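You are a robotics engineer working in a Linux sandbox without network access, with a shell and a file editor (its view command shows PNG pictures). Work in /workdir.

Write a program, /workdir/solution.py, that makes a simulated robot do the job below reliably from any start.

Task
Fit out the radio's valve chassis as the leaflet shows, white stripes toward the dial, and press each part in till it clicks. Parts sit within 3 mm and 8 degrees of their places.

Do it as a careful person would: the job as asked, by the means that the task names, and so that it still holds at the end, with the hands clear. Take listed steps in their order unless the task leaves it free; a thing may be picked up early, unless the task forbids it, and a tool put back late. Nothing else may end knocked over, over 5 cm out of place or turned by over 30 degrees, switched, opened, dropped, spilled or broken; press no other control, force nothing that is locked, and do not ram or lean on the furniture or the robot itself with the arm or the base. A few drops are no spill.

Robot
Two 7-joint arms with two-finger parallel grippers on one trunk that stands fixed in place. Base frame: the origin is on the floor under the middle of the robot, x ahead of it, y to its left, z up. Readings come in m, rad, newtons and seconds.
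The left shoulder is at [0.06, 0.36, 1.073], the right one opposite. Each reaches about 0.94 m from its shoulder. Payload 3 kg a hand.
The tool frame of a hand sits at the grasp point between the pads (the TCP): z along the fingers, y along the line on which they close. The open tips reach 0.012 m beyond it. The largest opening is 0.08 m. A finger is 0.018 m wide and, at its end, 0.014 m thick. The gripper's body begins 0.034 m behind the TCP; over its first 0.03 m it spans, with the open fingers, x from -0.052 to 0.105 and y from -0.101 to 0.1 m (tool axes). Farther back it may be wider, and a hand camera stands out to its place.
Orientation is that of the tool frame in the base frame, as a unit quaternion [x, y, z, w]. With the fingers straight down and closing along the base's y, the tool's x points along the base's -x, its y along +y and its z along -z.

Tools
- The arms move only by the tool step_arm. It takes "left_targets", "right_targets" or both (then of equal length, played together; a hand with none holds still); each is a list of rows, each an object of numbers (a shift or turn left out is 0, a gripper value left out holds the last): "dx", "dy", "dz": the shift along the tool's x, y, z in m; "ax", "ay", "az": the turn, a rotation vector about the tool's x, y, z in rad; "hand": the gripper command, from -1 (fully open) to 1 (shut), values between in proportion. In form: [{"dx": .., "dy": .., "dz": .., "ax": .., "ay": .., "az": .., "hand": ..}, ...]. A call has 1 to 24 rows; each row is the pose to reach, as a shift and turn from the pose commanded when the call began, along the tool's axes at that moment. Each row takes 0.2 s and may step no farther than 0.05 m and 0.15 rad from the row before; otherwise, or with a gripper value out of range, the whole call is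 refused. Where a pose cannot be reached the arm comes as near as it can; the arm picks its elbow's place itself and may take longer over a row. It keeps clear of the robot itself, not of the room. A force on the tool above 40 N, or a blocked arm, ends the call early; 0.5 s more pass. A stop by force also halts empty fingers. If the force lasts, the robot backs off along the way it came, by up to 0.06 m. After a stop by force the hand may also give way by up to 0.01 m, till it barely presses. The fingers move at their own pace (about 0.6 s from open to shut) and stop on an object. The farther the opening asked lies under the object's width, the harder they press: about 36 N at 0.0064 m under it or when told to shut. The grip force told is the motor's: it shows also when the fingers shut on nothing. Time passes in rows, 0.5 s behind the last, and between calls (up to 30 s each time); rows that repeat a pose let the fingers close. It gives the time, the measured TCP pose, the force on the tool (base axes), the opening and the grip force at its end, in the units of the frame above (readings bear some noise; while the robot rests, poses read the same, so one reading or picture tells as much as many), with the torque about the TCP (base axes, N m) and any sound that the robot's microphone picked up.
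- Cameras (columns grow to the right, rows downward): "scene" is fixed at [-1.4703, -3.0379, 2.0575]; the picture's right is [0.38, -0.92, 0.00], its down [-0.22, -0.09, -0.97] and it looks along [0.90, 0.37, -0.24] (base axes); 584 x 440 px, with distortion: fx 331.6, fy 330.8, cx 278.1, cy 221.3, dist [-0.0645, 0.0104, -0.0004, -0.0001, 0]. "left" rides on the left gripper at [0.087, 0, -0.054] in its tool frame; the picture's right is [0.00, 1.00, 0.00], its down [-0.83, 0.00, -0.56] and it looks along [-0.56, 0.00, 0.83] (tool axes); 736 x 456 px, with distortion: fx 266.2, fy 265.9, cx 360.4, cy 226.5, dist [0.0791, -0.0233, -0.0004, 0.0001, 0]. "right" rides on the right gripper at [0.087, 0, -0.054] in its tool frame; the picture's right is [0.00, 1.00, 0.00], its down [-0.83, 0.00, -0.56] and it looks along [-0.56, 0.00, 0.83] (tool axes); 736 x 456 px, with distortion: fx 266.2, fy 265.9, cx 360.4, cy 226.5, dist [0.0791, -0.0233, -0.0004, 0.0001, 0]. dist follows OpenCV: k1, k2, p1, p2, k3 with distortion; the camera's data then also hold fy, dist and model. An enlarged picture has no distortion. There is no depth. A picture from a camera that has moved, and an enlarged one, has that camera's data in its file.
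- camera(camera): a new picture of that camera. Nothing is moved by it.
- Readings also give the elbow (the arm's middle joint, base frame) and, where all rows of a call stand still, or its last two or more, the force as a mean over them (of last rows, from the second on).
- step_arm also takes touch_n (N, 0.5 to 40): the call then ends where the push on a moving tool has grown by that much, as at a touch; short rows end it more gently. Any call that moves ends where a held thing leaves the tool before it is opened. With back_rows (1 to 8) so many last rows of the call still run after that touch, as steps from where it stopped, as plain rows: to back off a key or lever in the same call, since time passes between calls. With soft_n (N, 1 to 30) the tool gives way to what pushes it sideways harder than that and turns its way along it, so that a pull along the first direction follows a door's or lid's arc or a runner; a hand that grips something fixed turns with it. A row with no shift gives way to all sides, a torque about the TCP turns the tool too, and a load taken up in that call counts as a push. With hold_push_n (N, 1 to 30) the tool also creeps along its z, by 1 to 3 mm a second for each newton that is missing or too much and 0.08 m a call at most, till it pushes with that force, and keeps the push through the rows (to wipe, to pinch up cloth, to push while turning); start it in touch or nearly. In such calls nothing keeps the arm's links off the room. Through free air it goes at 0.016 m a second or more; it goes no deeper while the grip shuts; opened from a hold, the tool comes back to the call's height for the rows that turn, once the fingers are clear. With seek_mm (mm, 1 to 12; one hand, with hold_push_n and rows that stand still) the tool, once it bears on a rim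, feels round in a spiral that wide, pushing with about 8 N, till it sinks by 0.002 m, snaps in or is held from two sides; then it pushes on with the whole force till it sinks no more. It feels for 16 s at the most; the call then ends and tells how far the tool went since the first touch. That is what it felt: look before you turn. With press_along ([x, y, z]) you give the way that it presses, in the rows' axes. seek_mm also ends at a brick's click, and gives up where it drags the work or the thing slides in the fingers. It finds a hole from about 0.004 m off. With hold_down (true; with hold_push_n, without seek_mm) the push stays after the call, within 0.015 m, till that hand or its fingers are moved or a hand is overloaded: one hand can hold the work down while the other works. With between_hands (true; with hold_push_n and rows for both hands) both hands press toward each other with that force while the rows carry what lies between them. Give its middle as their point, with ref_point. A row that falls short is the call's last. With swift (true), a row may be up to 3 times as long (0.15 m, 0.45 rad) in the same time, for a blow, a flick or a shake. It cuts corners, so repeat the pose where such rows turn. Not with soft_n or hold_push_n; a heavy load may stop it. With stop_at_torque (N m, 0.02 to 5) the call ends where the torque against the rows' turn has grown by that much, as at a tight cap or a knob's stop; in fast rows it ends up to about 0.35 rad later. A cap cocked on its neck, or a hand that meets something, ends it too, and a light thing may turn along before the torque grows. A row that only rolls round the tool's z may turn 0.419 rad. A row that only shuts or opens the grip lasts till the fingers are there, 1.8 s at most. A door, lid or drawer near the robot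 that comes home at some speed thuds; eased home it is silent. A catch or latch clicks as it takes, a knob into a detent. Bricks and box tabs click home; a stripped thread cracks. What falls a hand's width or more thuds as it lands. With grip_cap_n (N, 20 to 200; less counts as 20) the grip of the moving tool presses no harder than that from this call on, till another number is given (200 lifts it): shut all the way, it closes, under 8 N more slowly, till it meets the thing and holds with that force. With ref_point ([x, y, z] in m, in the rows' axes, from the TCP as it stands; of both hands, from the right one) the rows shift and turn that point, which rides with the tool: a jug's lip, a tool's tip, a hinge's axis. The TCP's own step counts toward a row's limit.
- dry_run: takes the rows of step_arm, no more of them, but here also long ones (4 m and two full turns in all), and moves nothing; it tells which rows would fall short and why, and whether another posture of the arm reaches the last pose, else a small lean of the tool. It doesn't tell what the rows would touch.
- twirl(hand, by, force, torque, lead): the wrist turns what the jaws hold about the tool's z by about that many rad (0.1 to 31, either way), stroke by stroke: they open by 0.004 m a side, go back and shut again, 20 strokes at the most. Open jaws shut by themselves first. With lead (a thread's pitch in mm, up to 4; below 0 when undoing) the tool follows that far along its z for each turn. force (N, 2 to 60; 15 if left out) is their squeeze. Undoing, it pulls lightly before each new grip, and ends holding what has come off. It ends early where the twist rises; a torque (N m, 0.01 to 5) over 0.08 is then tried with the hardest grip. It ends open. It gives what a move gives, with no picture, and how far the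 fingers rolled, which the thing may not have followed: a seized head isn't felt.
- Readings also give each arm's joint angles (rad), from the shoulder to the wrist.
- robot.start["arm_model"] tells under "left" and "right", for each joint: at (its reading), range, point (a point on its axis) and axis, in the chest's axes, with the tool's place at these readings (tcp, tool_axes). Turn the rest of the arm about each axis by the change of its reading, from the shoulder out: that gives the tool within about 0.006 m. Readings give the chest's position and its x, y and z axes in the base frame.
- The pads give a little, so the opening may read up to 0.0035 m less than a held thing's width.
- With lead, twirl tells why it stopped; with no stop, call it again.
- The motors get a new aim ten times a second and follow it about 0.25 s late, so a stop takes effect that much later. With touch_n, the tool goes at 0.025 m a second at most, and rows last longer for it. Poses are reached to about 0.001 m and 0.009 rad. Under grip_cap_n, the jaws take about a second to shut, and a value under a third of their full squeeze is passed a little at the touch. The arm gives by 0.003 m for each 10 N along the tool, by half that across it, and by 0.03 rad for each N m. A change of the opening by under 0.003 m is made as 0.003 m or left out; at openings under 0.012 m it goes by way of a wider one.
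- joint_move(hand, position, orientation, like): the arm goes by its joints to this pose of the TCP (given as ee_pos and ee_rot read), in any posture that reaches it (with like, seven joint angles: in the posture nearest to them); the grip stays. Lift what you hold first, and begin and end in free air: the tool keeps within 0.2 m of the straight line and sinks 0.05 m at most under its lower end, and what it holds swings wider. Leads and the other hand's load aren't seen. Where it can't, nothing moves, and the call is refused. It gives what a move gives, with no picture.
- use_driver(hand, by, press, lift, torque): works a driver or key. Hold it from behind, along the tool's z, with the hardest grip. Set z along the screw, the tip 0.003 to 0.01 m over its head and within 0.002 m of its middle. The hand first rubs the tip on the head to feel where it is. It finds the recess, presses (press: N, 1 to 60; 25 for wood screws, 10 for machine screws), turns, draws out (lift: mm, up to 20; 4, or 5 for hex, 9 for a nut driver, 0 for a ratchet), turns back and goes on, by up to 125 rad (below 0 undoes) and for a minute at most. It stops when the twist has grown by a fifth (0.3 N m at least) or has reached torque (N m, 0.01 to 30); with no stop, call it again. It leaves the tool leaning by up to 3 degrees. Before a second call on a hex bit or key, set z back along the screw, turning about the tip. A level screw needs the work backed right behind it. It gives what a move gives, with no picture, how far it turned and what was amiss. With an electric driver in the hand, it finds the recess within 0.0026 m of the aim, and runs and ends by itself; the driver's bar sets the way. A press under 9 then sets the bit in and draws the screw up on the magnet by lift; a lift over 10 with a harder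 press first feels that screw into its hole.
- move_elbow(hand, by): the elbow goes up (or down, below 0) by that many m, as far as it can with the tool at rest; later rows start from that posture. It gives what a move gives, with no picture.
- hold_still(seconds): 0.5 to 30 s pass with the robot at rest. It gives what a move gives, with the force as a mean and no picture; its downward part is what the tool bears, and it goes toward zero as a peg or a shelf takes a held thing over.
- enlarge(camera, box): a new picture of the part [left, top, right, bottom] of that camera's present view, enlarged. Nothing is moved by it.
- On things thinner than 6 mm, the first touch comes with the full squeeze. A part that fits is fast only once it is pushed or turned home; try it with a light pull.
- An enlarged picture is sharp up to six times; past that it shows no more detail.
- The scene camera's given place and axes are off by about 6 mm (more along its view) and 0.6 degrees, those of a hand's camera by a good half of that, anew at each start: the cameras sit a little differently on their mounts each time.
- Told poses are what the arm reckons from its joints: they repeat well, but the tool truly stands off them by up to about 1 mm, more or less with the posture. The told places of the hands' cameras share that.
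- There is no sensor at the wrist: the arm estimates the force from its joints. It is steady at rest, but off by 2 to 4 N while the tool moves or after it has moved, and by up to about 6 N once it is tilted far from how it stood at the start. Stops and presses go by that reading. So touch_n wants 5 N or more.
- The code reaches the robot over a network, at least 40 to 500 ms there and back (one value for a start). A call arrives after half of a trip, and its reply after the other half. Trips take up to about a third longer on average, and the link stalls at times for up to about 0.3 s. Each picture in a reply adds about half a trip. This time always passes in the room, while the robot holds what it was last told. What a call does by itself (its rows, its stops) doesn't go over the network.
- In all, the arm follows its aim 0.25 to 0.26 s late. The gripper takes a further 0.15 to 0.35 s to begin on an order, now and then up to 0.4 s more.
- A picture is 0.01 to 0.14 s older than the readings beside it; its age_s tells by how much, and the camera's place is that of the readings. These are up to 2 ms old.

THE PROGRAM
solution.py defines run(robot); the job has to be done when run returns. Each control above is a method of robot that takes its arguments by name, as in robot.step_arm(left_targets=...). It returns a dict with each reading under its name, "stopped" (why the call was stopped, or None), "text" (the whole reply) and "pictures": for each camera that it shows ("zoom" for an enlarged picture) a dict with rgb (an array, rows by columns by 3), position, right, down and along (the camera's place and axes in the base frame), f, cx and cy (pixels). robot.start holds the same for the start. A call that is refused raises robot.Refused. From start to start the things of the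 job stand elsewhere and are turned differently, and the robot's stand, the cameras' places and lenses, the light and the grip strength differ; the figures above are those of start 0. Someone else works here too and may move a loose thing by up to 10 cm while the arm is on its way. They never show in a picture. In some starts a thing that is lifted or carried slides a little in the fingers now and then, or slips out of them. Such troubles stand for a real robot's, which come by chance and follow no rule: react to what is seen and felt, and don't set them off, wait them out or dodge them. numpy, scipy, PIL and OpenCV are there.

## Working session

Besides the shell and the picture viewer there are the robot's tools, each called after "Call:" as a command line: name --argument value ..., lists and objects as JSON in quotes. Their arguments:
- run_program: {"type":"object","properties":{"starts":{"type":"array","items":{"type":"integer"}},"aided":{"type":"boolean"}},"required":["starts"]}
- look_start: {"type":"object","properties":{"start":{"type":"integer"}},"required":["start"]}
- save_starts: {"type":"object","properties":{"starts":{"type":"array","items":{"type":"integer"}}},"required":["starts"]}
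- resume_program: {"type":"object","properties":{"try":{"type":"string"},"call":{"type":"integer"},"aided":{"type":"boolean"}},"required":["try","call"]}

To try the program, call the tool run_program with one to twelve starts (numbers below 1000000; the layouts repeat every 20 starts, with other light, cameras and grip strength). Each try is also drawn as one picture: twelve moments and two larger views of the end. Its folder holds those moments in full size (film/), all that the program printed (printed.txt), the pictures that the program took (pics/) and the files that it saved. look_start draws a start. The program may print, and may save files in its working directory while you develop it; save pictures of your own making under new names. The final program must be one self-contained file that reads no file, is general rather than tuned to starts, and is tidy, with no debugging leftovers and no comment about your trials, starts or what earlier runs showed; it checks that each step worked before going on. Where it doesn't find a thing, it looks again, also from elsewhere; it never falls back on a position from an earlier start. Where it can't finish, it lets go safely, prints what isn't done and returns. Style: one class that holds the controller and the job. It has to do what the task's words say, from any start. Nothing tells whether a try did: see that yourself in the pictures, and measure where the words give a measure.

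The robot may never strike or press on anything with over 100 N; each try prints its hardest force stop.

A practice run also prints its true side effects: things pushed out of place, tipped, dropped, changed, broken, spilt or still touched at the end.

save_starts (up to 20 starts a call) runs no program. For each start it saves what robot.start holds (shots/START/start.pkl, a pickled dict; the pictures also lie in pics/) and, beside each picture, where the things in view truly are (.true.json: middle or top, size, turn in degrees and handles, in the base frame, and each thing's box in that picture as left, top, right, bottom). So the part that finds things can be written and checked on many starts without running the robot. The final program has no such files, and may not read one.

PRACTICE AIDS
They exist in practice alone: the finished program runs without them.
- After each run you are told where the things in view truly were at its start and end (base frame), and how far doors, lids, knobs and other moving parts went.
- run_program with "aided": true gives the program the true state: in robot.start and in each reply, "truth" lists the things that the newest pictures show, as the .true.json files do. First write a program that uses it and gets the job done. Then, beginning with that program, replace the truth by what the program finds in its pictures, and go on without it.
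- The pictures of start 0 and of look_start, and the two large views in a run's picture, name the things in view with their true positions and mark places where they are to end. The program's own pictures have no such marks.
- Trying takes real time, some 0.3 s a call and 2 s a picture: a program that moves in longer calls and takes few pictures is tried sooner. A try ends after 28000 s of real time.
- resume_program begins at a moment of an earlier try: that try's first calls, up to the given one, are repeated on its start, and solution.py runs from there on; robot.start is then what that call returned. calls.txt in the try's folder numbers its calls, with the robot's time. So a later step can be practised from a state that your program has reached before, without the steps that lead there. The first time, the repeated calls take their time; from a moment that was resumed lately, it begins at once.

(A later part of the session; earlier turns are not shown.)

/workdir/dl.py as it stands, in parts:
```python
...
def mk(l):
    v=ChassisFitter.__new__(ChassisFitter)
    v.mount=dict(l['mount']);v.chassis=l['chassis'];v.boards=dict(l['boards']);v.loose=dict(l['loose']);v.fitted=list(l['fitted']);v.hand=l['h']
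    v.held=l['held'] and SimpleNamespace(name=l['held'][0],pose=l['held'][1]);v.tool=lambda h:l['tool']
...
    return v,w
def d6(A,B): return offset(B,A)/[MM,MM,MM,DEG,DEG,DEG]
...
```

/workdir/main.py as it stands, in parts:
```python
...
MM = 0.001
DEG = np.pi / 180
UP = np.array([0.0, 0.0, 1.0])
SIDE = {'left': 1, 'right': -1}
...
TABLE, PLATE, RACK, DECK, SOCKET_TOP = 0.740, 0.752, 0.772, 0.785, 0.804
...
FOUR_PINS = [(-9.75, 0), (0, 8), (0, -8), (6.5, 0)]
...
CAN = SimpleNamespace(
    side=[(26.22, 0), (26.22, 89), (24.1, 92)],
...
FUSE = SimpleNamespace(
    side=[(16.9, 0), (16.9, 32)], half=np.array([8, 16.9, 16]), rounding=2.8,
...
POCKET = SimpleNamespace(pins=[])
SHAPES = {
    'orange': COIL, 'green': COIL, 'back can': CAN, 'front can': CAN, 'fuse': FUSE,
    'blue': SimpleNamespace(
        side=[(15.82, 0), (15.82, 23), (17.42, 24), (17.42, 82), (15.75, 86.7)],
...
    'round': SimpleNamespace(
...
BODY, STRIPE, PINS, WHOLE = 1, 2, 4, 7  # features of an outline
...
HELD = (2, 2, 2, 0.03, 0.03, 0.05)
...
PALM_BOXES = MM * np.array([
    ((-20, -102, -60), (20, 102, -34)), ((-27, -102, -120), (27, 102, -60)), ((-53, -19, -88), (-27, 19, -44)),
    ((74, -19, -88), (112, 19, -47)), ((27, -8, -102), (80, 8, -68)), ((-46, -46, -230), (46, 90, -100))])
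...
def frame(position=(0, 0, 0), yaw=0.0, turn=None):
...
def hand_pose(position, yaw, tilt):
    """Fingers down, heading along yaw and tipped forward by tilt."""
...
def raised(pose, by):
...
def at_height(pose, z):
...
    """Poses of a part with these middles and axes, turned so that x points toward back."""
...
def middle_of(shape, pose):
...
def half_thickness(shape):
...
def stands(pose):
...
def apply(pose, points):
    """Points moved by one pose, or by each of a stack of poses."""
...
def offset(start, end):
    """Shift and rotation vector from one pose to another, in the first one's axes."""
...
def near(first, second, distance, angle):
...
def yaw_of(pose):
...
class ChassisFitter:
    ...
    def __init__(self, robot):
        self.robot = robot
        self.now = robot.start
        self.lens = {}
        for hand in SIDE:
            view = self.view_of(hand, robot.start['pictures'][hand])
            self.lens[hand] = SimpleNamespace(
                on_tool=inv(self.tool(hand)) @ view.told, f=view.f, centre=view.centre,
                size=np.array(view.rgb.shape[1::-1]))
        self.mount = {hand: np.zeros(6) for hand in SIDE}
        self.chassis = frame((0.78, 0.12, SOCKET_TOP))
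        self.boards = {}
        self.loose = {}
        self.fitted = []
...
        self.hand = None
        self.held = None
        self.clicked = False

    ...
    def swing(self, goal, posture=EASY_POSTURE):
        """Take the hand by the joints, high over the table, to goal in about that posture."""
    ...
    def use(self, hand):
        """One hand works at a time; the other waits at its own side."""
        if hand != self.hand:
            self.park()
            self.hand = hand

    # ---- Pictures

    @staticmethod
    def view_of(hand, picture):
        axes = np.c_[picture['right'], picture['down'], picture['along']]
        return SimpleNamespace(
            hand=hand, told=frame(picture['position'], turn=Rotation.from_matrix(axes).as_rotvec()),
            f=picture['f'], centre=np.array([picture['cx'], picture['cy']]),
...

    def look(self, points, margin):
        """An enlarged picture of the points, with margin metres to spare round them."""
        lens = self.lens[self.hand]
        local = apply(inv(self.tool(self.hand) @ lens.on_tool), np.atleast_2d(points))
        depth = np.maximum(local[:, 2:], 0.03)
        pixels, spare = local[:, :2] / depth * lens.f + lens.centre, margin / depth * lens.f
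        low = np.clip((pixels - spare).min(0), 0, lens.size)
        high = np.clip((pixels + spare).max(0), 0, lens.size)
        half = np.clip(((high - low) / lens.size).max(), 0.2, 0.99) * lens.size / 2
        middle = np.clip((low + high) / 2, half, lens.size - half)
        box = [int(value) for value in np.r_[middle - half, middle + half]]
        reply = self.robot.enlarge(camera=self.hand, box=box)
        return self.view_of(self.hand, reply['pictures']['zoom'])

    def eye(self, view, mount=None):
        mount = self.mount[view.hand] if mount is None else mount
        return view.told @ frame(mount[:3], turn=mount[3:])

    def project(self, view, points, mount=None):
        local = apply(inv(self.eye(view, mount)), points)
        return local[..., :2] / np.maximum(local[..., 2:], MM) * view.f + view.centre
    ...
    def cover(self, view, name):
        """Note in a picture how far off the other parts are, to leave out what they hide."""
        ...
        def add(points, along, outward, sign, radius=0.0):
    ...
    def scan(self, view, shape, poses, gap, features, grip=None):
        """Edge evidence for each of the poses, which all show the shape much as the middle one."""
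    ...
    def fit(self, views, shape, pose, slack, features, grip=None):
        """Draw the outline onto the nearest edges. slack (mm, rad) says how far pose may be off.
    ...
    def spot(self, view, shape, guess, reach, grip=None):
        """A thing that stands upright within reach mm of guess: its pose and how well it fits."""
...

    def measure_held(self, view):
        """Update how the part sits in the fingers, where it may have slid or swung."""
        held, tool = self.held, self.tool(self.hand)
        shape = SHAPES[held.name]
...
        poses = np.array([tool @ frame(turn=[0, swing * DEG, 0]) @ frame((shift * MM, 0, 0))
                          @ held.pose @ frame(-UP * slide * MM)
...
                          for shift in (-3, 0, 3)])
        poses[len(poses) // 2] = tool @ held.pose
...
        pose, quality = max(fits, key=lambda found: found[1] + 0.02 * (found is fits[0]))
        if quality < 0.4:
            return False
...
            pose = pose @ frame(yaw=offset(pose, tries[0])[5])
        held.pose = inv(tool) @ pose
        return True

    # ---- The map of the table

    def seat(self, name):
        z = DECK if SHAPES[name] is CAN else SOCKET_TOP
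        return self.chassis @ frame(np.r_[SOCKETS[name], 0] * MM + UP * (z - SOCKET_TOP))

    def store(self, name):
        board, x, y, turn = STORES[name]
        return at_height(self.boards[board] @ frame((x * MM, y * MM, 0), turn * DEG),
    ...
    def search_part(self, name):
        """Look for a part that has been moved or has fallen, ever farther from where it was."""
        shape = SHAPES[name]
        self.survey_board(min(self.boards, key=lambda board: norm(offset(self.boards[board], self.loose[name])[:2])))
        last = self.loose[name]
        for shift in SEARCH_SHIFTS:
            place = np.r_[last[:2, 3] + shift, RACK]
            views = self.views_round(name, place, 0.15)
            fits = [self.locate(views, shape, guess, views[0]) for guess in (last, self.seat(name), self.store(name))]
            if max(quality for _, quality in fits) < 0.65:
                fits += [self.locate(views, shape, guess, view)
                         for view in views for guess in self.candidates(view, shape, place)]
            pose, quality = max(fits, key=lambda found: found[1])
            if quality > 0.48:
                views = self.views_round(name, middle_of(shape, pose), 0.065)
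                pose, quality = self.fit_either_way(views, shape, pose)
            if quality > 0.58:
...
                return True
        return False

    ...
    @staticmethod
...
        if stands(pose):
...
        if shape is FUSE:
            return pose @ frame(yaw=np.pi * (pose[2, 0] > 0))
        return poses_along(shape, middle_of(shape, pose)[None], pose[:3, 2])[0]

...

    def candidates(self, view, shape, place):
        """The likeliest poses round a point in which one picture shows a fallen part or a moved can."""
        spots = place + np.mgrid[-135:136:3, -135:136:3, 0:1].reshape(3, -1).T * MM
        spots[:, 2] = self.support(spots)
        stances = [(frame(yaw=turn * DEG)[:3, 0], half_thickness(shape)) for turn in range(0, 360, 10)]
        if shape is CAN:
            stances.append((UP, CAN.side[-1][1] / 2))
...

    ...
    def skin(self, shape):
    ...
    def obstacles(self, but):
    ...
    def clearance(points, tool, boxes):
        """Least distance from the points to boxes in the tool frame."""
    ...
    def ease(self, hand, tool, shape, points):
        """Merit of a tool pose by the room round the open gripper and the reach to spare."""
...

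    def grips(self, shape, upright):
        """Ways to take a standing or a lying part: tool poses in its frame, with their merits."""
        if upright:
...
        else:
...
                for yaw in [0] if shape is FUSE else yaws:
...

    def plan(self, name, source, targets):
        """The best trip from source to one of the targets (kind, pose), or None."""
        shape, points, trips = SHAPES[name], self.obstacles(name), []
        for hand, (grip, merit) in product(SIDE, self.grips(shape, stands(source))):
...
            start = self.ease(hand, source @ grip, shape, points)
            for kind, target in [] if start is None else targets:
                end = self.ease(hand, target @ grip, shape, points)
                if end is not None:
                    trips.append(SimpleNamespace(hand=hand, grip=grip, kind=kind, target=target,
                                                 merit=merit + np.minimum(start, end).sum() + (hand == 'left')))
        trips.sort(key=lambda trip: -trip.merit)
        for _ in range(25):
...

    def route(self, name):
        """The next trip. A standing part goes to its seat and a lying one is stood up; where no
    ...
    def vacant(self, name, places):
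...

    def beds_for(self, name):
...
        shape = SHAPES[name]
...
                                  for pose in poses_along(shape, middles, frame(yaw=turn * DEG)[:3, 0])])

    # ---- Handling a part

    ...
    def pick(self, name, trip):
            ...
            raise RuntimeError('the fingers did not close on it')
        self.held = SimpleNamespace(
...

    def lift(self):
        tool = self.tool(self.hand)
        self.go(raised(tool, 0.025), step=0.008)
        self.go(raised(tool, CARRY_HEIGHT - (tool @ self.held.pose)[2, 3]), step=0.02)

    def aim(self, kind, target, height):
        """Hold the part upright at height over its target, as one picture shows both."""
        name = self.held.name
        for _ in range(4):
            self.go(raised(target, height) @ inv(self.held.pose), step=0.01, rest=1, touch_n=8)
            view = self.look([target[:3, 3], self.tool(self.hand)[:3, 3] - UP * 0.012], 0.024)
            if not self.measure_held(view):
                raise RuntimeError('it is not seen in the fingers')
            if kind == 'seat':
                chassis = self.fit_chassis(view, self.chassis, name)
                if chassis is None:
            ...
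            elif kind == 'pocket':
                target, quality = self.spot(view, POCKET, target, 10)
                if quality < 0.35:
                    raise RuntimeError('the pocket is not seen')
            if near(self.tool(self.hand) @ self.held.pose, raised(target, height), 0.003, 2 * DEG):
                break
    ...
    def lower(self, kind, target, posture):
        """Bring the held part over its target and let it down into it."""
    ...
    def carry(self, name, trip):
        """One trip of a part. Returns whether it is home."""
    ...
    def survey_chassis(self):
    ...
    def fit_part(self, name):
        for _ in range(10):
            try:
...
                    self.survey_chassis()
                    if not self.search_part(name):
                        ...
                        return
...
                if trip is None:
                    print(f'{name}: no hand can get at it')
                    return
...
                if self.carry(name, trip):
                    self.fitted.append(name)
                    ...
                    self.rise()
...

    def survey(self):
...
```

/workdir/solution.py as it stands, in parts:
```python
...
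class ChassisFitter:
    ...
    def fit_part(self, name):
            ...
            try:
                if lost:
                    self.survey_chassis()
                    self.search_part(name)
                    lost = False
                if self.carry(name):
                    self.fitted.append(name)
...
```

```bash
cd /workdir && python - <<'E'
s=open('main.py').read()
def rep(a,b,n=1):
    global s
    assert s.count(a)>=1,a
    s=s.replace(a,b)
a=s.index('    def measure_held(');b=s.index('    # ---- The map of the table')
s=s[:a]+'''    def measure_held(self, view):
        """Update how the part sits in the fingers, where it may have slid or swung."""
        held, tool = self.held, self.tool(self.hand)
        shape = SHAPES[held.name]
        features = WHOLE if shape is FUSE or stands(self.loose[held.name]) else BODY
        poses = np.array([tool @ frame(turn=[0, swing * DEG, 0]) @ frame((shift * MM, 0, 0))
                          @ held.pose @ frame(-UP * slide * MM)
                          for slide in np.arange(-3, 28, 1.5) for swing in range(-14, 15, 2)
                          for shift in (-3, 0, 3)])
        poses[len(poses) // 2] = tool @ held.pose
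        scores = self.scan(view, shape, poses, 1, features, inv(held.pose)[2, 3] / MM)
        tries = [tool @ held.pose, *poses[np.argsort(-scores)[:3]]]
        fits = [self.fit([view], shape, pose, HELD, features, (inv(pose) @ tool)[2, 3] / MM) for pose in tries]
        pose, quality = max(fits, key=lambda found: found[1] + 0.02 * (found is fits[0]))
        if quality < 0.4:
            return False
        if shape is CAN or features == BODY:
            pose = pose @ frame(yaw=offset(pose, tries[0])[5])
        held.pose = inv(tool) @ pose
        return True

'''+s[b:]
rep('''            part = self.tool(self.hand) @ self.held.pose
            if kind == 'seat':
                if abs(offset(part, target)[5]) > 20 * DEG:
                    raise RuntimeError('its stripe points the wrong way')
''','''            if kind == 'seat':
''')
rep("self.spot(view, POCKET, frame(target[:3, 3], yaw_of(part)), 10)","self.spot(view, POCKET, target, 10)")
rep("if near(part, raised(target, height)","if near(self.tool(self.hand) @ self.held.pose, raised(target, height)")
rep('''        held = self.held
        source, kind = self.loose[held.name], 'bed'
        if stands(source):
            source = frame(source[:3, 3], yaw_of(held.taken @ held.pose))
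            kind = 'pocket' if SHAPES[held.name].pins else 'flat'
        else:
            source = held.taken @ held.pose
        try:
            self.lift()
            self.lower(kind, source, held.posture)
''','''        name = self.held.name
        source = self.loose[name]
        kind = 'bed' if not stands(source) else 'pocket' if SHAPES[name].pins else 'flat'
        try:
            self.lift()
            self.lower(kind, source, self.held.posture)
''')
rep('''        tool = self.tool(self.hand)
        self.held = SimpleNamespace(name=name, pose=inv(tool) @ self.loose[name], taken=tool, posture=trip.postures[0])
''','''        self.held = SimpleNamespace(
            name=name, pose=inv(self.tool(self.hand)) @ self.loose[name], posture=trip.postures[0])
''')
rep('''                self.loose[name] = self.resting(name, pose)
                return True
''','''                self.loose[name] = self.resting(shape, pose)
                if stands(pose) and shape.pins is FOUR_PINS:
                    self.find_stripe(name)
                return True
''')
a=s.index('    def resting(');b=s.index('    def candidates(')
s=s[:a]+'''    @staticmethod
    def resting(shape, pose):
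        """A pose as planning wants it: upright and facing the robot, or lying with x down."""
        if stands(pose):
            return frame(pose[:3, 3], np.arctan(np.tan(yaw_of(pose))) if shape is FUSE else 0)
        if shape is FUSE:
            return pose @ frame(yaw=np.pi * (pose[2, 0] > 0))
        return poses_along(shape, middle_of(shape, pose)[None], pose[:3, 2])[0]

    def find_stripe(self, name):
        """Look at a standing part from all round to see which way its stripe points."""
        foot = self.loose[name][:3, 3]
        poses = [frame(foot, turn * DEG) for turn in range(0, 360, 3)]
        scores = np.zeros(len(poses))
        for yaw in (70, 0, -80, -170):
            self.swing(at_height(frame(foot, yaw * DEG) @ hand_pose((-0.05, 0, 0), 0, 0), 0.99))
            view = self.cover(self.look(foot + UP * 0.02, 0.04), name)
            scores += [self.scan(view, SHAPES[name], pose[None], 1.2, STRIPE)[0] ** 2 for pose in poses]
        self.loose[name] = poses[scores.argmax()]

'''+s[b:]
a=s.index('    def grips(');b=s.index('        trips.sort(')
s=s[:a]+'''    def grips(self, shape, upright):
        """Ways to take a standing or a lying part: tool poses in its frame, with their merits."""
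        if upright:
            choices, yaws = product(shape.grips, range(5, 51, 5), [0], [0]), range(-50, 51, 10)
        else:
            choices, yaws = product((*shape.grips, 13), range(40, 121, 10), (0, 3, 6, 9, 12), (0, 1)), (-20, 0, 20)
        own = self.skin(shape)
        for height, tilt, rise, flip in choices:
            grip = hand_pose((-rise * MM, 0, height * MM), 0, tilt * DEG) @ frame(yaw=flip * np.pi)
            merit = -abs(tilt - (30 if upright else 70)) / 20 - abs(height - shape.grips[0]) / 10 - rise * 0.7
            if self.clearance(own, grip, PALM_BOXES) > 0.003:
                for yaw in [0] if shape is FUSE else yaws:
                    yield frame(yaw=yaw * DEG) @ grip, merit - abs(yaw) / 50

    def plan(self, name, source, targets):
        """The best trip from source to one of the targets (kind, pose), or None."""
        shape, points, trips = SHAPES[name], self.obstacles(name), []
        for hand, (grip, merit) in product(SIDE, self.grips(shape, stands(source))):
            _, down, along = apply(inv(grip @ self.lens[hand].on_tool), -UP * 0.06)
            if targets and stands(targets[0][1]) and (grip[2, 0] > 0 or abs(down) > 0.8 * along):
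                continue  # the camera would not see where the part goes
            start = self.ease(hand, source @ grip, shape, points)
            for kind, target in [] if start is None else targets:
                end = self.ease(hand, target @ grip, shape, points)
                if end is not None:
                    trips.append(SimpleNamespace(hand=hand, grip=grip, kind=kind, target=target,
                                                 merit=merit + np.minimum(start, end).sum() + (hand == 'left')))
'''+s[b:]
a=s.index('    def beds_for(');b=s.index('    # ---- Handling a part')
s=s[:a]+'''    def beds_for(self, name):
        """Free places in front of the chassis where a part can lie, its foot away from the robot."""
        shape = SHAPES[name]
        middles = np.array([(0.605, self.chassis[1, 3] + y, TABLE + half_thickness(shape) * MM) for y in (0, -0.08)])
        return self.vacant(name, [('bed', pose) for turn in (180, 160, -160)
                                  for pose in poses_along(shape, middles, frame(yaw=turn * DEG)[:3, 0])])

'''+s[b:]
rep('''                if lost or not stands(self.loose[name]):
''','''                if lost:
''')
rep('''        lost = False
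        for _ in range(10):''','''        for _ in range(10):''')
rep('''                if lost:
                    self.survey_chassis()''','''                if name in self.unsure:
                    self.survey_chassis()''')
rep('''                lost, trip = False, self.route(name)
''','''                trip = self.route(name)
''')
rep('''                if self.carry(name, trip):''','''                if stands(self.loose[name]):
                    self.unsure.discard(name)
                if self.carry(name, trip):''')
rep("                lost = True\n","                self.unsure.add(name)\n")
rep("        self.fitted = []\n","        self.fitted = []\n        self.unsure = set()\n")
open('main.py','w').write(s)
s=open('dl.py').read()
s=s.replace("    return v,v.view_of(l['h'],l['pic'])","    w=v.view_of(l['h'],l['pic']);v.lens={h:SimpleNamespace(on_tool=inv(l['tool'])@w.told) for h in SIDE}\n    return v,w")
open('dl.py','w').write(s)
E
python t13.py
```

```text
start0 round q0.68 flip 0.16 pins toward 45 4s None; 
start1 round q0.67 flip 0.20 pins toward 79 4s l bed h60 y-20 t80 m4 x-8; l poc h60 y0 t50 m15 x0; l sea h60 y-30 t30 m14 x0; 
start10 blue q0.76 flip 0.57 pins toward -162 2s None; 
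start10 grey q0.80 flip 0.53 pins toward -157 1s l poc h49 y0 t60 m14 x0; l sea h75 y0 t30 m15 x0; 
start12 blue q0.77 flip 0.52 pins toward -116 3s r bed h13 y-180 t120 m-1 x-3; l poc h60 y0 t50 m11 x-6; l sea h60 y-10 t30 m18 x0; 
start12 gold q0.80 flip 0.38 pins toward -159 5s l bed h51 y0 t90 m14 x-3; l poc h51 y0 t60 m13 x-6; l sea h56 y50 t30 m15 x0; 
start13 orange q0.76 flip 0.58 pins toward 141 4s l bed h13 y20 t90 m-1 x-11; l poc h45 y0 t50 m11 x-9; l sea h45 y10 t30 m18 x0; 
start13 gold q0.65 flip 0.37 pins toward -178 5s None; 
start25 orange q0.84 flip 0.62 pins toward 132 1s r poc h48 y0 t60 m7 x-9; l sea h45 y10 t30 m18 x0; 
start8 red q0.78 flip 0.36 pins toward 160 1s l poc h49 y0 t50 m2 x-12; l sea h49 y-20 t20 m15 x0; 
start9 grey q0.76 flip 0.35 pins toward 148 1s l poc h75 y0 t50 m8 x-9; l sea h75 y0 t30 m15 x0; 
start6 back can q0.76 flip 0.66 pins toward 16 1s r poc h73 y0 t40 m9 x0; l sea h73 y30 t30 m17 x0; 
start14 fuse q0.86 flip 0.62 pins toward 171 3s r bed h21 y0 t90 m4 x-12; l poc h21 y0 t40 m4 x-12; l sea h23 y0 t15 m17 x0; 
```

```bash
cd /workdir && wc -l main.py devfoot.py dropfoot.py && sed -n 1,420p main.py
```

```text
 1141 main.py
   61 devfoot.py
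   23 dropfoot.py
 1225 total
"""Fit out the radio's valve chassis as its leaflet shows.

All things are found with the hand cameras. The socket holes give the chassis and
calibrate the cameras; parts are found by fitting their outlines to edges. Above its
socket a part is measured again as it sits in the fingers, in one picture with the holes.

Poses are 4x4 matrices in metres. The measures of things are listed in millimetres, in
frames with x away from the robot, y to its left and z up; a part's frame lies under
its base, with the stripe toward -x.
"""
from itertools import product
from types import SimpleNamespace

import cv2
import numpy as np
from numpy.linalg import inv, norm
from scipy.optimize import least_squares
from scipy.spatial.transform import Rotation

MM = 0.001
DEG = np.pi / 180
UP = np.array([0.0, 0.0, 1.0])
SIDE = {'left': 1, 'right': -1}

# Heights above the floor.
TABLE, PLATE, RACK, DECK, SOCKET_TOP = 0.740, 0.752, 0.772, 0.785, 0.804
CARRY_HEIGHT, TRAVEL_HEIGHT, TURN_HEIGHT = 0.955, 1.02, 1.08

# The leaflet: the parts in the order of its steps, with their sockets on the chassis.
SOCKETS = {
    'orange': (42, 136), 'green': (-42, 136),
    'back can': (42, 136), 'front can': (-42, 136),
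    'blue': (42, -68), 'round': (42, 0), 'tall': (42, 68),
    'fuse': (-42, -136), 'grey': (-42, -68), 'red': (-42, 0), 'gold': (-42, 68),
}
COVERED = {'back can': 'orange', 'front can': 'green'}
# Each part's place on its board: board, x, y, turn in degrees.
STORES = {
    'orange': ('coils', -73, 66, -20), 'green': ('coils', -73, -66, 25),
    'back can': ('coils', 74, 40, 0), 'front can': ('coils', 74, -40, 0),
    'blue': ('coils', 0, 66, 15), 'fuse': ('coils', -73, 0, 0),
    'round': ('valves', 0, 0, -15), 'tall': ('valves', 0, 66, 30),
    'grey': ('valves', -73, 0, 10), 'red': ('valves', -73, 66, 20),
    'gold': ('valves', -73, -66, -25),
}

# Shapes: (radius, height) along the side, rims that show as edges, pins, grip heights.
PIN_LENGTH, PIN_RADIUS, POCKET_RADIUS = 16, 1.46, 11.5
FOUR_PINS = [(-9.75, 0), (0, 8), (0, -8), (6.5, 0)]
BASE = [(15.82, 0), (15.82, 23.5), (15.1, 24)]
COIL = SimpleNamespace(
    side=BASE + [(14.5, 24.1), (14.5, 27), (15.65, 27.1), (15.65, 61), (14.5, 61.1), (14.5, 66)],
    rims=[(13.8, 66)], pins=FOUR_PINS, grips=(45, 48, 53))
CAN = SimpleNamespace(
    side=[(26.22, 0), (26.22, 89), (24.1, 92)],
    rims=[(26.22, 0), (26.22, 89), (24.1, 92)], pins=[], grips=(69, 73, 78))
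FUSE = SimpleNamespace(
    side=[(16.9, 0), (16.9, 32)], half=np.array([8, 16.9, 16]), rounding=2.8,
    pins=[(0, 8.5), (0, -8.5)], grips=(21, 23))
POCKET = SimpleNamespace(pins=[])
SHAPES = {
    'orange': COIL, 'green': COIL, 'back can': CAN, 'front can': CAN, 'fuse': FUSE,
    'blue': SimpleNamespace(
        side=[(15.82, 0), (15.82, 23), (17.42, 24), (17.42, 82), (15.75, 86.7)],
        rims=[(17.3, 23.9), (15.75, 86.7)], pins=FOUR_PINS, grips=(60, 65, 70)),
    'round': SimpleNamespace(
        side=BASE + [(20.5, 46), (22.7, 60), (19.8, 72), (12, 81), (4, 84)],
        rims=[], pins=FOUR_PINS, grips=(60,)),
    'tall': SimpleNamespace(
        side=BASE + [(21.8, 57), (21.8, 62), (14.5, 88), (14.5, 101), (4, 108)],
        rims=[], pins=FOUR_PINS, grips=(60, 92)),
    'grey': SimpleNamespace(
        side=BASE + [(19.4, 45), (19.4, 52), (14.5, 70), (14.5, 81), (4, 88)],
        rims=[(15.2, 24)], pins=FOUR_PINS, grips=(49, 75)),
    'red': SimpleNamespace(
        side=BASE + [(16.8, 37), (16.8, 52), (12.1, 66), (4, 72)],
        rims=[(15.2, 24)], pins=FOUR_PINS, grips=(45, 49)),
    'gold': SimpleNamespace(
        side=BASE + [(17.9, 41), (17.9, 60), (13.2, 74), (4, 82)],
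        rims=[(15.2, 24)], pins=FOUR_PINS, grips=(51, 56)),
}
BODY, STRIPE, PINS, WHOLE = 1, 2, 4, 7  # features of an outline
# How far a guessed pose may be off, along (mm) and about (rad) the part's axes.
STANDING = (2, 2, 0.02, 1e-4, 1e-4, 0.05)
HELD = (2, 2, 2, 0.03, 0.03, 0.05)
RESTING = (0.3, 1, 1, 0.02, 0.005, 0.005)
LYING = (5, 5, 5, 0.1, 0.1, 0.1)

# Boxes round the gripper in the tool frame, and round one finger from its pad outward.
PALM_BOXES = MM * np.array([
    ((-20, -102, -60), (20, 102, -34)), ((-27, -102, -120), (27, 102, -60)), ((-53, -19, -88), (-27, 19, -44)),
    ((74, -19, -88), (112, 19, -47)), ((27, -8, -102), (80, 8, -68)), ((-46, -46, -230), (46, 90, -100))])
FINGER_BOXES = MM * np.array([
    ((-10, 0, -9), (10, 15, 12)), ((-11, 6, -20), (11, 22, -9)), ((-12, 8, -36), (12, 27, -20))])
EASY_POSTURE = [0, 0.3, 0, 1.9, 0, 0.7, 0]
# Views of the chassis: back and across from its middle, height, yaw and tilt in degrees.
CALIBRATION_VIEWS = [(0.12, 0.1, 1.02, -25, 0), (0.15, -0.04, 0.99, 20, 0), (0.16, 0.04, 0.93, -8, 20),
                     (0.13, 0.17, 0.96, -45, 10), (0.17, 0, 1.05, 0, 0), (0.12, 0.05, 1.0, -15, 5)]
OVERVIEWS = [(0.12, 0, 0), (0.02, 0.08, -45), (0.02, -0.08, 45)]
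SEARCH_SHIFTS = [(0, 0), (-0.06, 0.2), (-0.06, -0.2), (0.18, 0.1), (0.18, -0.1)]
ARM_LIMIT_Y, ARM_LIMIT_Z = 0.58, 0.82  # keep elbow and wrist off the wall and the table


def frame(position=(0, 0, 0), yaw=0.0, turn=None):
    pose = np.eye(4)
    pose[:3, :3] = Rotation.from_rotvec([0, 0, yaw] if turn is None else turn).as_matrix()
    pose[:3, 3] = position
    return pose


def hand_pose(position, yaw, tilt):
    """Fingers down, heading along yaw and tipped forward by tilt."""
    return frame(position, yaw) @ frame(turn=[0, np.pi - tilt, 0])


def raised(pose, by):
    return frame(UP * by) @ pose


def at_height(pose, z):
    return raised(pose, z - pose[2, 3])


def poses_along(shape, middles, axes, back=(0.01, 0, -1)):
    """Poses of a part with these middles and axes, turned so that x points toward back."""
    side = unit(np.cross(axes, back))
    columns = np.cross(side, axes), side, axes, middles - axes * shape.side[-1][1] * MM / 2
    poses = np.tile(np.eye(4), (len(middles), 1, 1))
    poses[:, :3] = np.stack(np.broadcast_arrays(*columns), -1)
    return poses


def middle_of(shape, pose):
    return apply(pose, UP * shape.side[-1][1] * MM / 2)


def half_thickness(shape):
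    return FUSE.half[0] if shape is FUSE else max(shape.side)[0]


def stands(pose):
    return pose[2, 2] > 0.97


def fallen_features(shape, pose):
    """What can be counted on to show when a part's turn about its own axis is not known."""
    return WHOLE if shape is FUSE and not stands(pose) else BODY


def apply(pose, points):
    """Points moved by one pose, or by each of a stack of poses."""
    if pose.ndim == 3:
        return points @ pose[:, :3, :3].transpose(0, 2, 1) + pose[:, None, :3, 3]
    return np.asarray(points) @ pose[:3, :3].T + pose[:3, 3]


def offset(start, end):
    """Shift and rotation vector from one pose to another, in the first one's axes."""
    change = inv(start) @ end
    return np.r_[change[:3, 3], Rotation.from_matrix(change[:3, :3]).as_rotvec()]


def near(first, second, distance, angle):
    change = offset(first, second)
    return norm(change[:3]) < distance and norm(change[3:]) < angle


def yaw_of(pose):
    return np.arctan2(pose[1, 0] - pose[0, 1], pose[0, 0] + pose[1, 1])


def unit(vectors):
    return vectors / norm(vectors, axis=-1, keepdims=True)


class ChassisFitter:
    """Controller and job. A step that goes wrong raises RuntimeError and is tried anew."""

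    def __init__(self, robot):
        self.robot = robot
        self.now = robot.start
        self.lens = {}
        for hand in SIDE:
            view = self.view_of(hand, robot.start['pictures'][hand])
            self.lens[hand] = SimpleNamespace(
                on_tool=inv(self.tool(hand)) @ view.told, f=view.f, centre=view.centre,
                size=np.array(view.rgb.shape[1::-1]))
        self.mount = {hand: np.zeros(6) for hand in SIDE}
        self.chassis = frame((0.78, 0.12, SOCKET_TOP))
        self.boards = {}
        self.loose = {}
        self.fitted = []
        self.unsure = set()
        self.hand = None
        self.held = None
        self.clicked = False

    # ---- Moving

    def tool(self, hand):
        turn = Rotation.from_quat(self.now[f'{hand}_ee_rot']).as_rotvec()
        return frame(self.now[f'{hand}_ee_pos'], turn=turn)

    def call(self, control, **arguments):
        self.now = getattr(self.robot, control)(**arguments)
        self.clicked |= 'heard: snap' in self.now['text']
        return self.now['stopped']

    def move(self, goal, step=0.035, opening=None, rest=0, **options):
        """Take the working hand straight to goal. Returns why it was stopped, if it was."""
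        for _ in range(8):
            way = offset(self.tool(self.hand), goal)
            count = int(max(norm(way[:3]) / step, norm(way[3:]) / 0.12)) + 1
            taken = min(count, 24 - rest)
            rows = [dict(zip(('dx', 'dy', 'dz', 'ax', 'ay', 'az'), map(float, way * i / count)))
                    for i in [*range(1, taken + 1), *[taken] * rest]]
            if opening is not None:
                rows = [dict(row, hand=float(1 - opening / 0.04)) for row in rows]
            stopped = self.call('step_arm', **{f'{self.hand}_targets': rows}, **options)
            if stopped or taken == count:
                break
        return stopped

    def go(self, goal, **options):
        """Move through free air and check the arrival."""
        for _ in range(2):
            stopped = self.move(goal, **options)
            self.check_grip()
            if near(self.tool(self.hand), goal, 0.006, 0.05):
                return
        raise RuntimeError(f'the hand did not get there ({stopped or "out of reach"})')

    def settle(self, goal):
        for _ in range(3):
            self.move(goal, step=0.012, rest=1)
            if near(self.tool(self.hand), goal, 0.0004, 0.005):
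                break

    def set_jaws(self, opening):
        self.move(self.tool(self.hand), opening=opening, rest=4)
        return self.now[f'{self.hand}_width']

    def rise(self, height=TRAVEL_HEIGHT):
        pose = self.tool(self.hand)
        if pose[2, 3] < height - 0.005:
            self.move(at_height(pose, height))

    def swing(self, goal, posture=EASY_POSTURE):
        """Take the hand by the joints, high over the table, to goal in about that posture."""
        self.rise(TURN_HEIGHT if self.held else TRAVEL_HEIGHT)
        try:
            self.call('joint_move', hand=self.hand, position=goal[:3, 3].tolist(), like=list(map(float, posture)),
                      orientation=Rotation.from_matrix(goal[:3, :3]).as_quat().tolist())
        except self.robot.Refused:
            self.move(goal)

    def park(self):
        if self.hand:
            self.swing(hand_pose((0.5, 0.4 * SIDE[self.hand], 1.05), 0, 0))
        self.hand = None

    def use(self, hand):
        """One hand works at a time; the other waits at its own side."""
        if hand != self.hand:
            self.park()
            self.hand = hand

    # ---- Pictures

    @staticmethod
    def view_of(hand, picture):
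        axes = np.c_[picture['right'], picture['down'], picture['along']]
        return SimpleNamespace(
            hand=hand, told=frame(picture['position'], turn=Rotation.from_matrix(axes).as_rotvec()),
            f=picture['f'], centre=np.array([picture['cx'], picture['cy']]),
            rgb=np.asarray(picture['rgb'], np.float32), blurred={}, depth=None)

    def look(self, points, margin):
        """An enlarged picture of the points, with margin metres to spare round them."""
        lens = self.lens[self.hand]
        local = apply(inv(self.tool(self.hand) @ lens.on_tool), np.atleast_2d(points))
        depth = np.maximum(local[:, 2:], 0.03)
        pixels, spare = local[:, :2] / depth * lens.f + lens.centre, margin / depth * lens.f
        low = np.clip((pixels - spare).min(0), 0, lens.size)
        high = np.clip((pixels + spare).max(0), 0, lens.size)
        half = np.clip(((high - low) / lens.size).max(), 0.2, 0.99) * lens.size / 2
        middle = np.clip((low + high) / 2, half, lens.size - half)
        box = [int(value) for value in np.r_[middle - half, middle + half]]
        reply = self.robot.enlarge(camera=self.hand, box=box)
        return self.view_of(self.hand, reply['pictures']['zoom'])

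    def eye(self, view, mount=None):
        mount = self.mount[view.hand] if mount is None else mount
        return view.told @ frame(mount[:3], turn=mount[3:])

    def project(self, view, points, mount=None):
        local = apply(inv(self.eye(view, mount)), points)
        return local[..., :2] / np.maximum(local[..., 2:], MM) * view.f + view.centre

    def sample(self, view, points, blur=0.8):
        """Colours at a two-dimensional array of points; NaN where the picture does not show them."""
        blur = round(blur, 1)
        if blur not in view.blurred:
            view.blurred[blur] = cv2.GaussianBlur(view.rgb, (0, 0), blur)
        pixels = np.clip(self.project(view, points), -9, 9999).astype(np.float32)
        colours = cv2.remap(view.blurred[blur], pixels, None, cv2.INTER_LINEAR, borderValue=(np.nan,) * 3)
        if view.depth is not None:
            eye = self.eye(view)
            colours[(points - eye[:3, 3]) @ eye[:3, 2] > cv2.remap(view.depth, pixels, None, cv2.INTER_NEAREST)] = np.nan
        return colours

    def cover(self, view, name):
        """Note in a picture how far off the other parts are, to leave out what they hide."""
        view.depth = np.full(view.rgb.shape[:2], 9, np.float32)
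        points = self.other_parts(name)
        depths = apply(inv(self.eye(view)), points)[:, 2]
        for depth, pixel in sorted(zip(depths, self.project(view, points).astype(int).tolist()), reverse=True):
            if depth > 0.03:
                cv2.circle(view.depth, pixel, int(0.005 * view.f / depth), depth - 0.005, -1)
        return view

    def plan_view(self, view, pose, half, step):
        """The picture as seen from above on the plane of pose, and each pixel's point."""
        x, y = (np.arange(-extent, extent + step / 2, step) for extent in half)
        points = apply(pose, np.stack(np.meshgrid(x, y, [0], indexing='ij'), -1)[:, :, 0] * MM)
        return self.sample(view, points), points

    # ---- Finding the chassis and the boards

    def open_sockets(self):
        return [name for name in SOCKETS if name not in self.fitted and SHAPES[name].pins]

    def hole_maps(self, view, pose, half, scale):
        """How well a socket hole fits at each spot: a disc darker or yellower than its ground."""
        image, points = self.plan_view(view, pose, half, 1 / scale)
        seen, image = np.isfinite(image[..., 0]), np.nan_to_num(image)
        lack = np.log(cv2.medianBlur(image.astype(np.uint8), 14 * scale + 1) + 6.0) - np.log(image + 6)
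        hole = np.clip(np.maximum(lack[..., 2], 1.5 * (lack[..., 2] - lack[..., 0])) * 5 - 0.6, 0, 1) * seen
        radius = np.hypot(*np.mgrid[-5 * scale:5 * scale + 1, -5 * scale:5 * scale + 1]) / scale
        disc, halo = radius < 2.8, abs(radius - 4.2) < 0.5
        return cv2.filter2D(hole, -1, disc / disc.sum() - halo / halo.sum()), hole, points

    def search_chassis(self, view, guess):
        """The rough pose, well away from guess if need be, that explains most open sockets."""
        best = (-np.inf, guess)
        for turn in range(-24, 25, 3):
            pose = guess @ frame(yaw=turn * DEG)
            match, _, points = self.hole_maps(view, pose, (190, 285), 1)
            total = -norm(points - guess[:3, 3], axis=-1)
            for name in self.open_sockets():
                pins = np.round(np.add(SHAPES[name].pins, SOCKETS[name])).astype(int)
                socket = np.min([np.roll(match, -pin, (0, 1)) for pin in pins], 0)
                total += (cv2.dilate(socket, np.ones((7, 7))) + 0.2 * socket) * (len(pins) / 4) ** 2
            total, points = total[60:-60, 155:-155], points[60:-60, 155:-155]
            if total.max() > best[0]:
                best = (total.max(), frame(points.reshape(-1, 3)[total.argmax()], yaw_of(pose)))
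        return best[1]

    def find_holes(self, view, chassis, slack):
        """Holes within slack mm of where chassis puts them: model points, pixels, sockets."""
        found, scale, half = [], 4, 24
        patch = np.hypot(*np.mgrid[-17:18, -17:18]) < 17
        for name in self.open_sockets():
            socket = np.r_[SOCKETS[name], 0] * MM
            match, hole, points = self.hole_maps(view, chassis @ frame(socket), (half, half), scale)
            spots, n = np.round(np.add(SHAPES[name].pins, half) * scale).astype(int), slack * scale
            total = sum(match[i - n:i + n + 1, j - n:j + n + 1] for i, j in spots)
            spots += np.array(np.unravel_index(total.argmax(), total.shape)) - n
            for pin, (i, j) in zip(SHAPES[name].pins, spots):
                if match[i - 2:i + 3, j - 2:j + 3].max() > 0.6:
                    window = np.s_[i - 17:i + 18, j - 17:j + 18]
                    weight = (hole[window] * patch)[..., None]
                    middle = (points[window] * weight).sum((0, 1)) / weight.sum()
                    found.append((socket + np.r_[pin, 0] * MM, self.project(view, middle), name))
        return [np.array(column) for column in zip(*found)] or [np.zeros((0, 3)), np.zeros((0, 2)), np.array([])]

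    def fit_chassis(self, view, guess, socket=None):
        """The chassis by the holes in view, most exact at socket; None if they do not fit."""
        model, pixels, owners = self.find_holes(view, guess, 8)
        if len(model) < min(4, len(SHAPES[socket].pins) or 4 if socket else 4):
            return None
        weight = np.array([1 if owner == socket else 0.3 for owner in owners])[:, None]

        def pose(x):
            return frame((*guess[:2, 3] + x[:2], SOCKET_TOP + x[2]), yaw_of(guess) + x[3])

        def misses(x):
            return (self.project(view, apply(pose(x), model)) - pixels) * 500 / view.f

        x = np.zeros(4)
        for scale in (4, 0.4):
            x = least_squares(lambda x: np.r_[(misses(x) * weight).ravel(), x * [10, 10, 400, 8]], x,
                              loss='cauchy', f_scale=scale, x_scale=MM).x
        good = (norm(misses(x), axis=1) < 2.5).sum()
        return pose(x) if good >= 0.7 * len(model) else None

    def adjust(self, sightings):
        """Fit the chassis and both camera mounts to the holes seen, allowing for a small error
        of the arm in each picture. Returns whether the sightings agree."""
        spread = np.r_[np.tile([4, 4, 4, 6, 6, 6], 2), np.tile([0.5, 0.5, 0.5, 1, 1, 1], len(sightings))] * MM

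        def solution(x):
            errors = (x[3:] * spread).reshape(-1, 6)
            return frame((*x[:2] * MM, SOCKET_TOP), x[2] * MM), dict(zip(SIDE, errors)), errors[2:]

        def misses(x):
            chassis, mount, arm_errors = solution(x)
            errors = [(self.project(view, apply(chassis, model), mount[view.hand] + error) - pixels) * 3300 / view.f
                      for (view, model, pixels), error in zip(sightings, arm_errors)]
            return np.r_[np.vstack(errors).ravel(), x[3:]]

        start = np.r_[self.chassis[:2, 3] / MM, yaw_of(self.chassis) / MM, 0 * spread]
        result = least_squares(misses, start, loss='soft_l1', f_scale=2)
        if np.quantile(abs(result.fun), 0.9) > 4 or abs(result.x[3:]).max() > 8:
            return False
        self.chassis, self.mount, _ = solution(result.x)
        return True

    def calibrate(self, sightings):
        """Find the chassis from several sides, and with it how the camera sits on the hand."""
```

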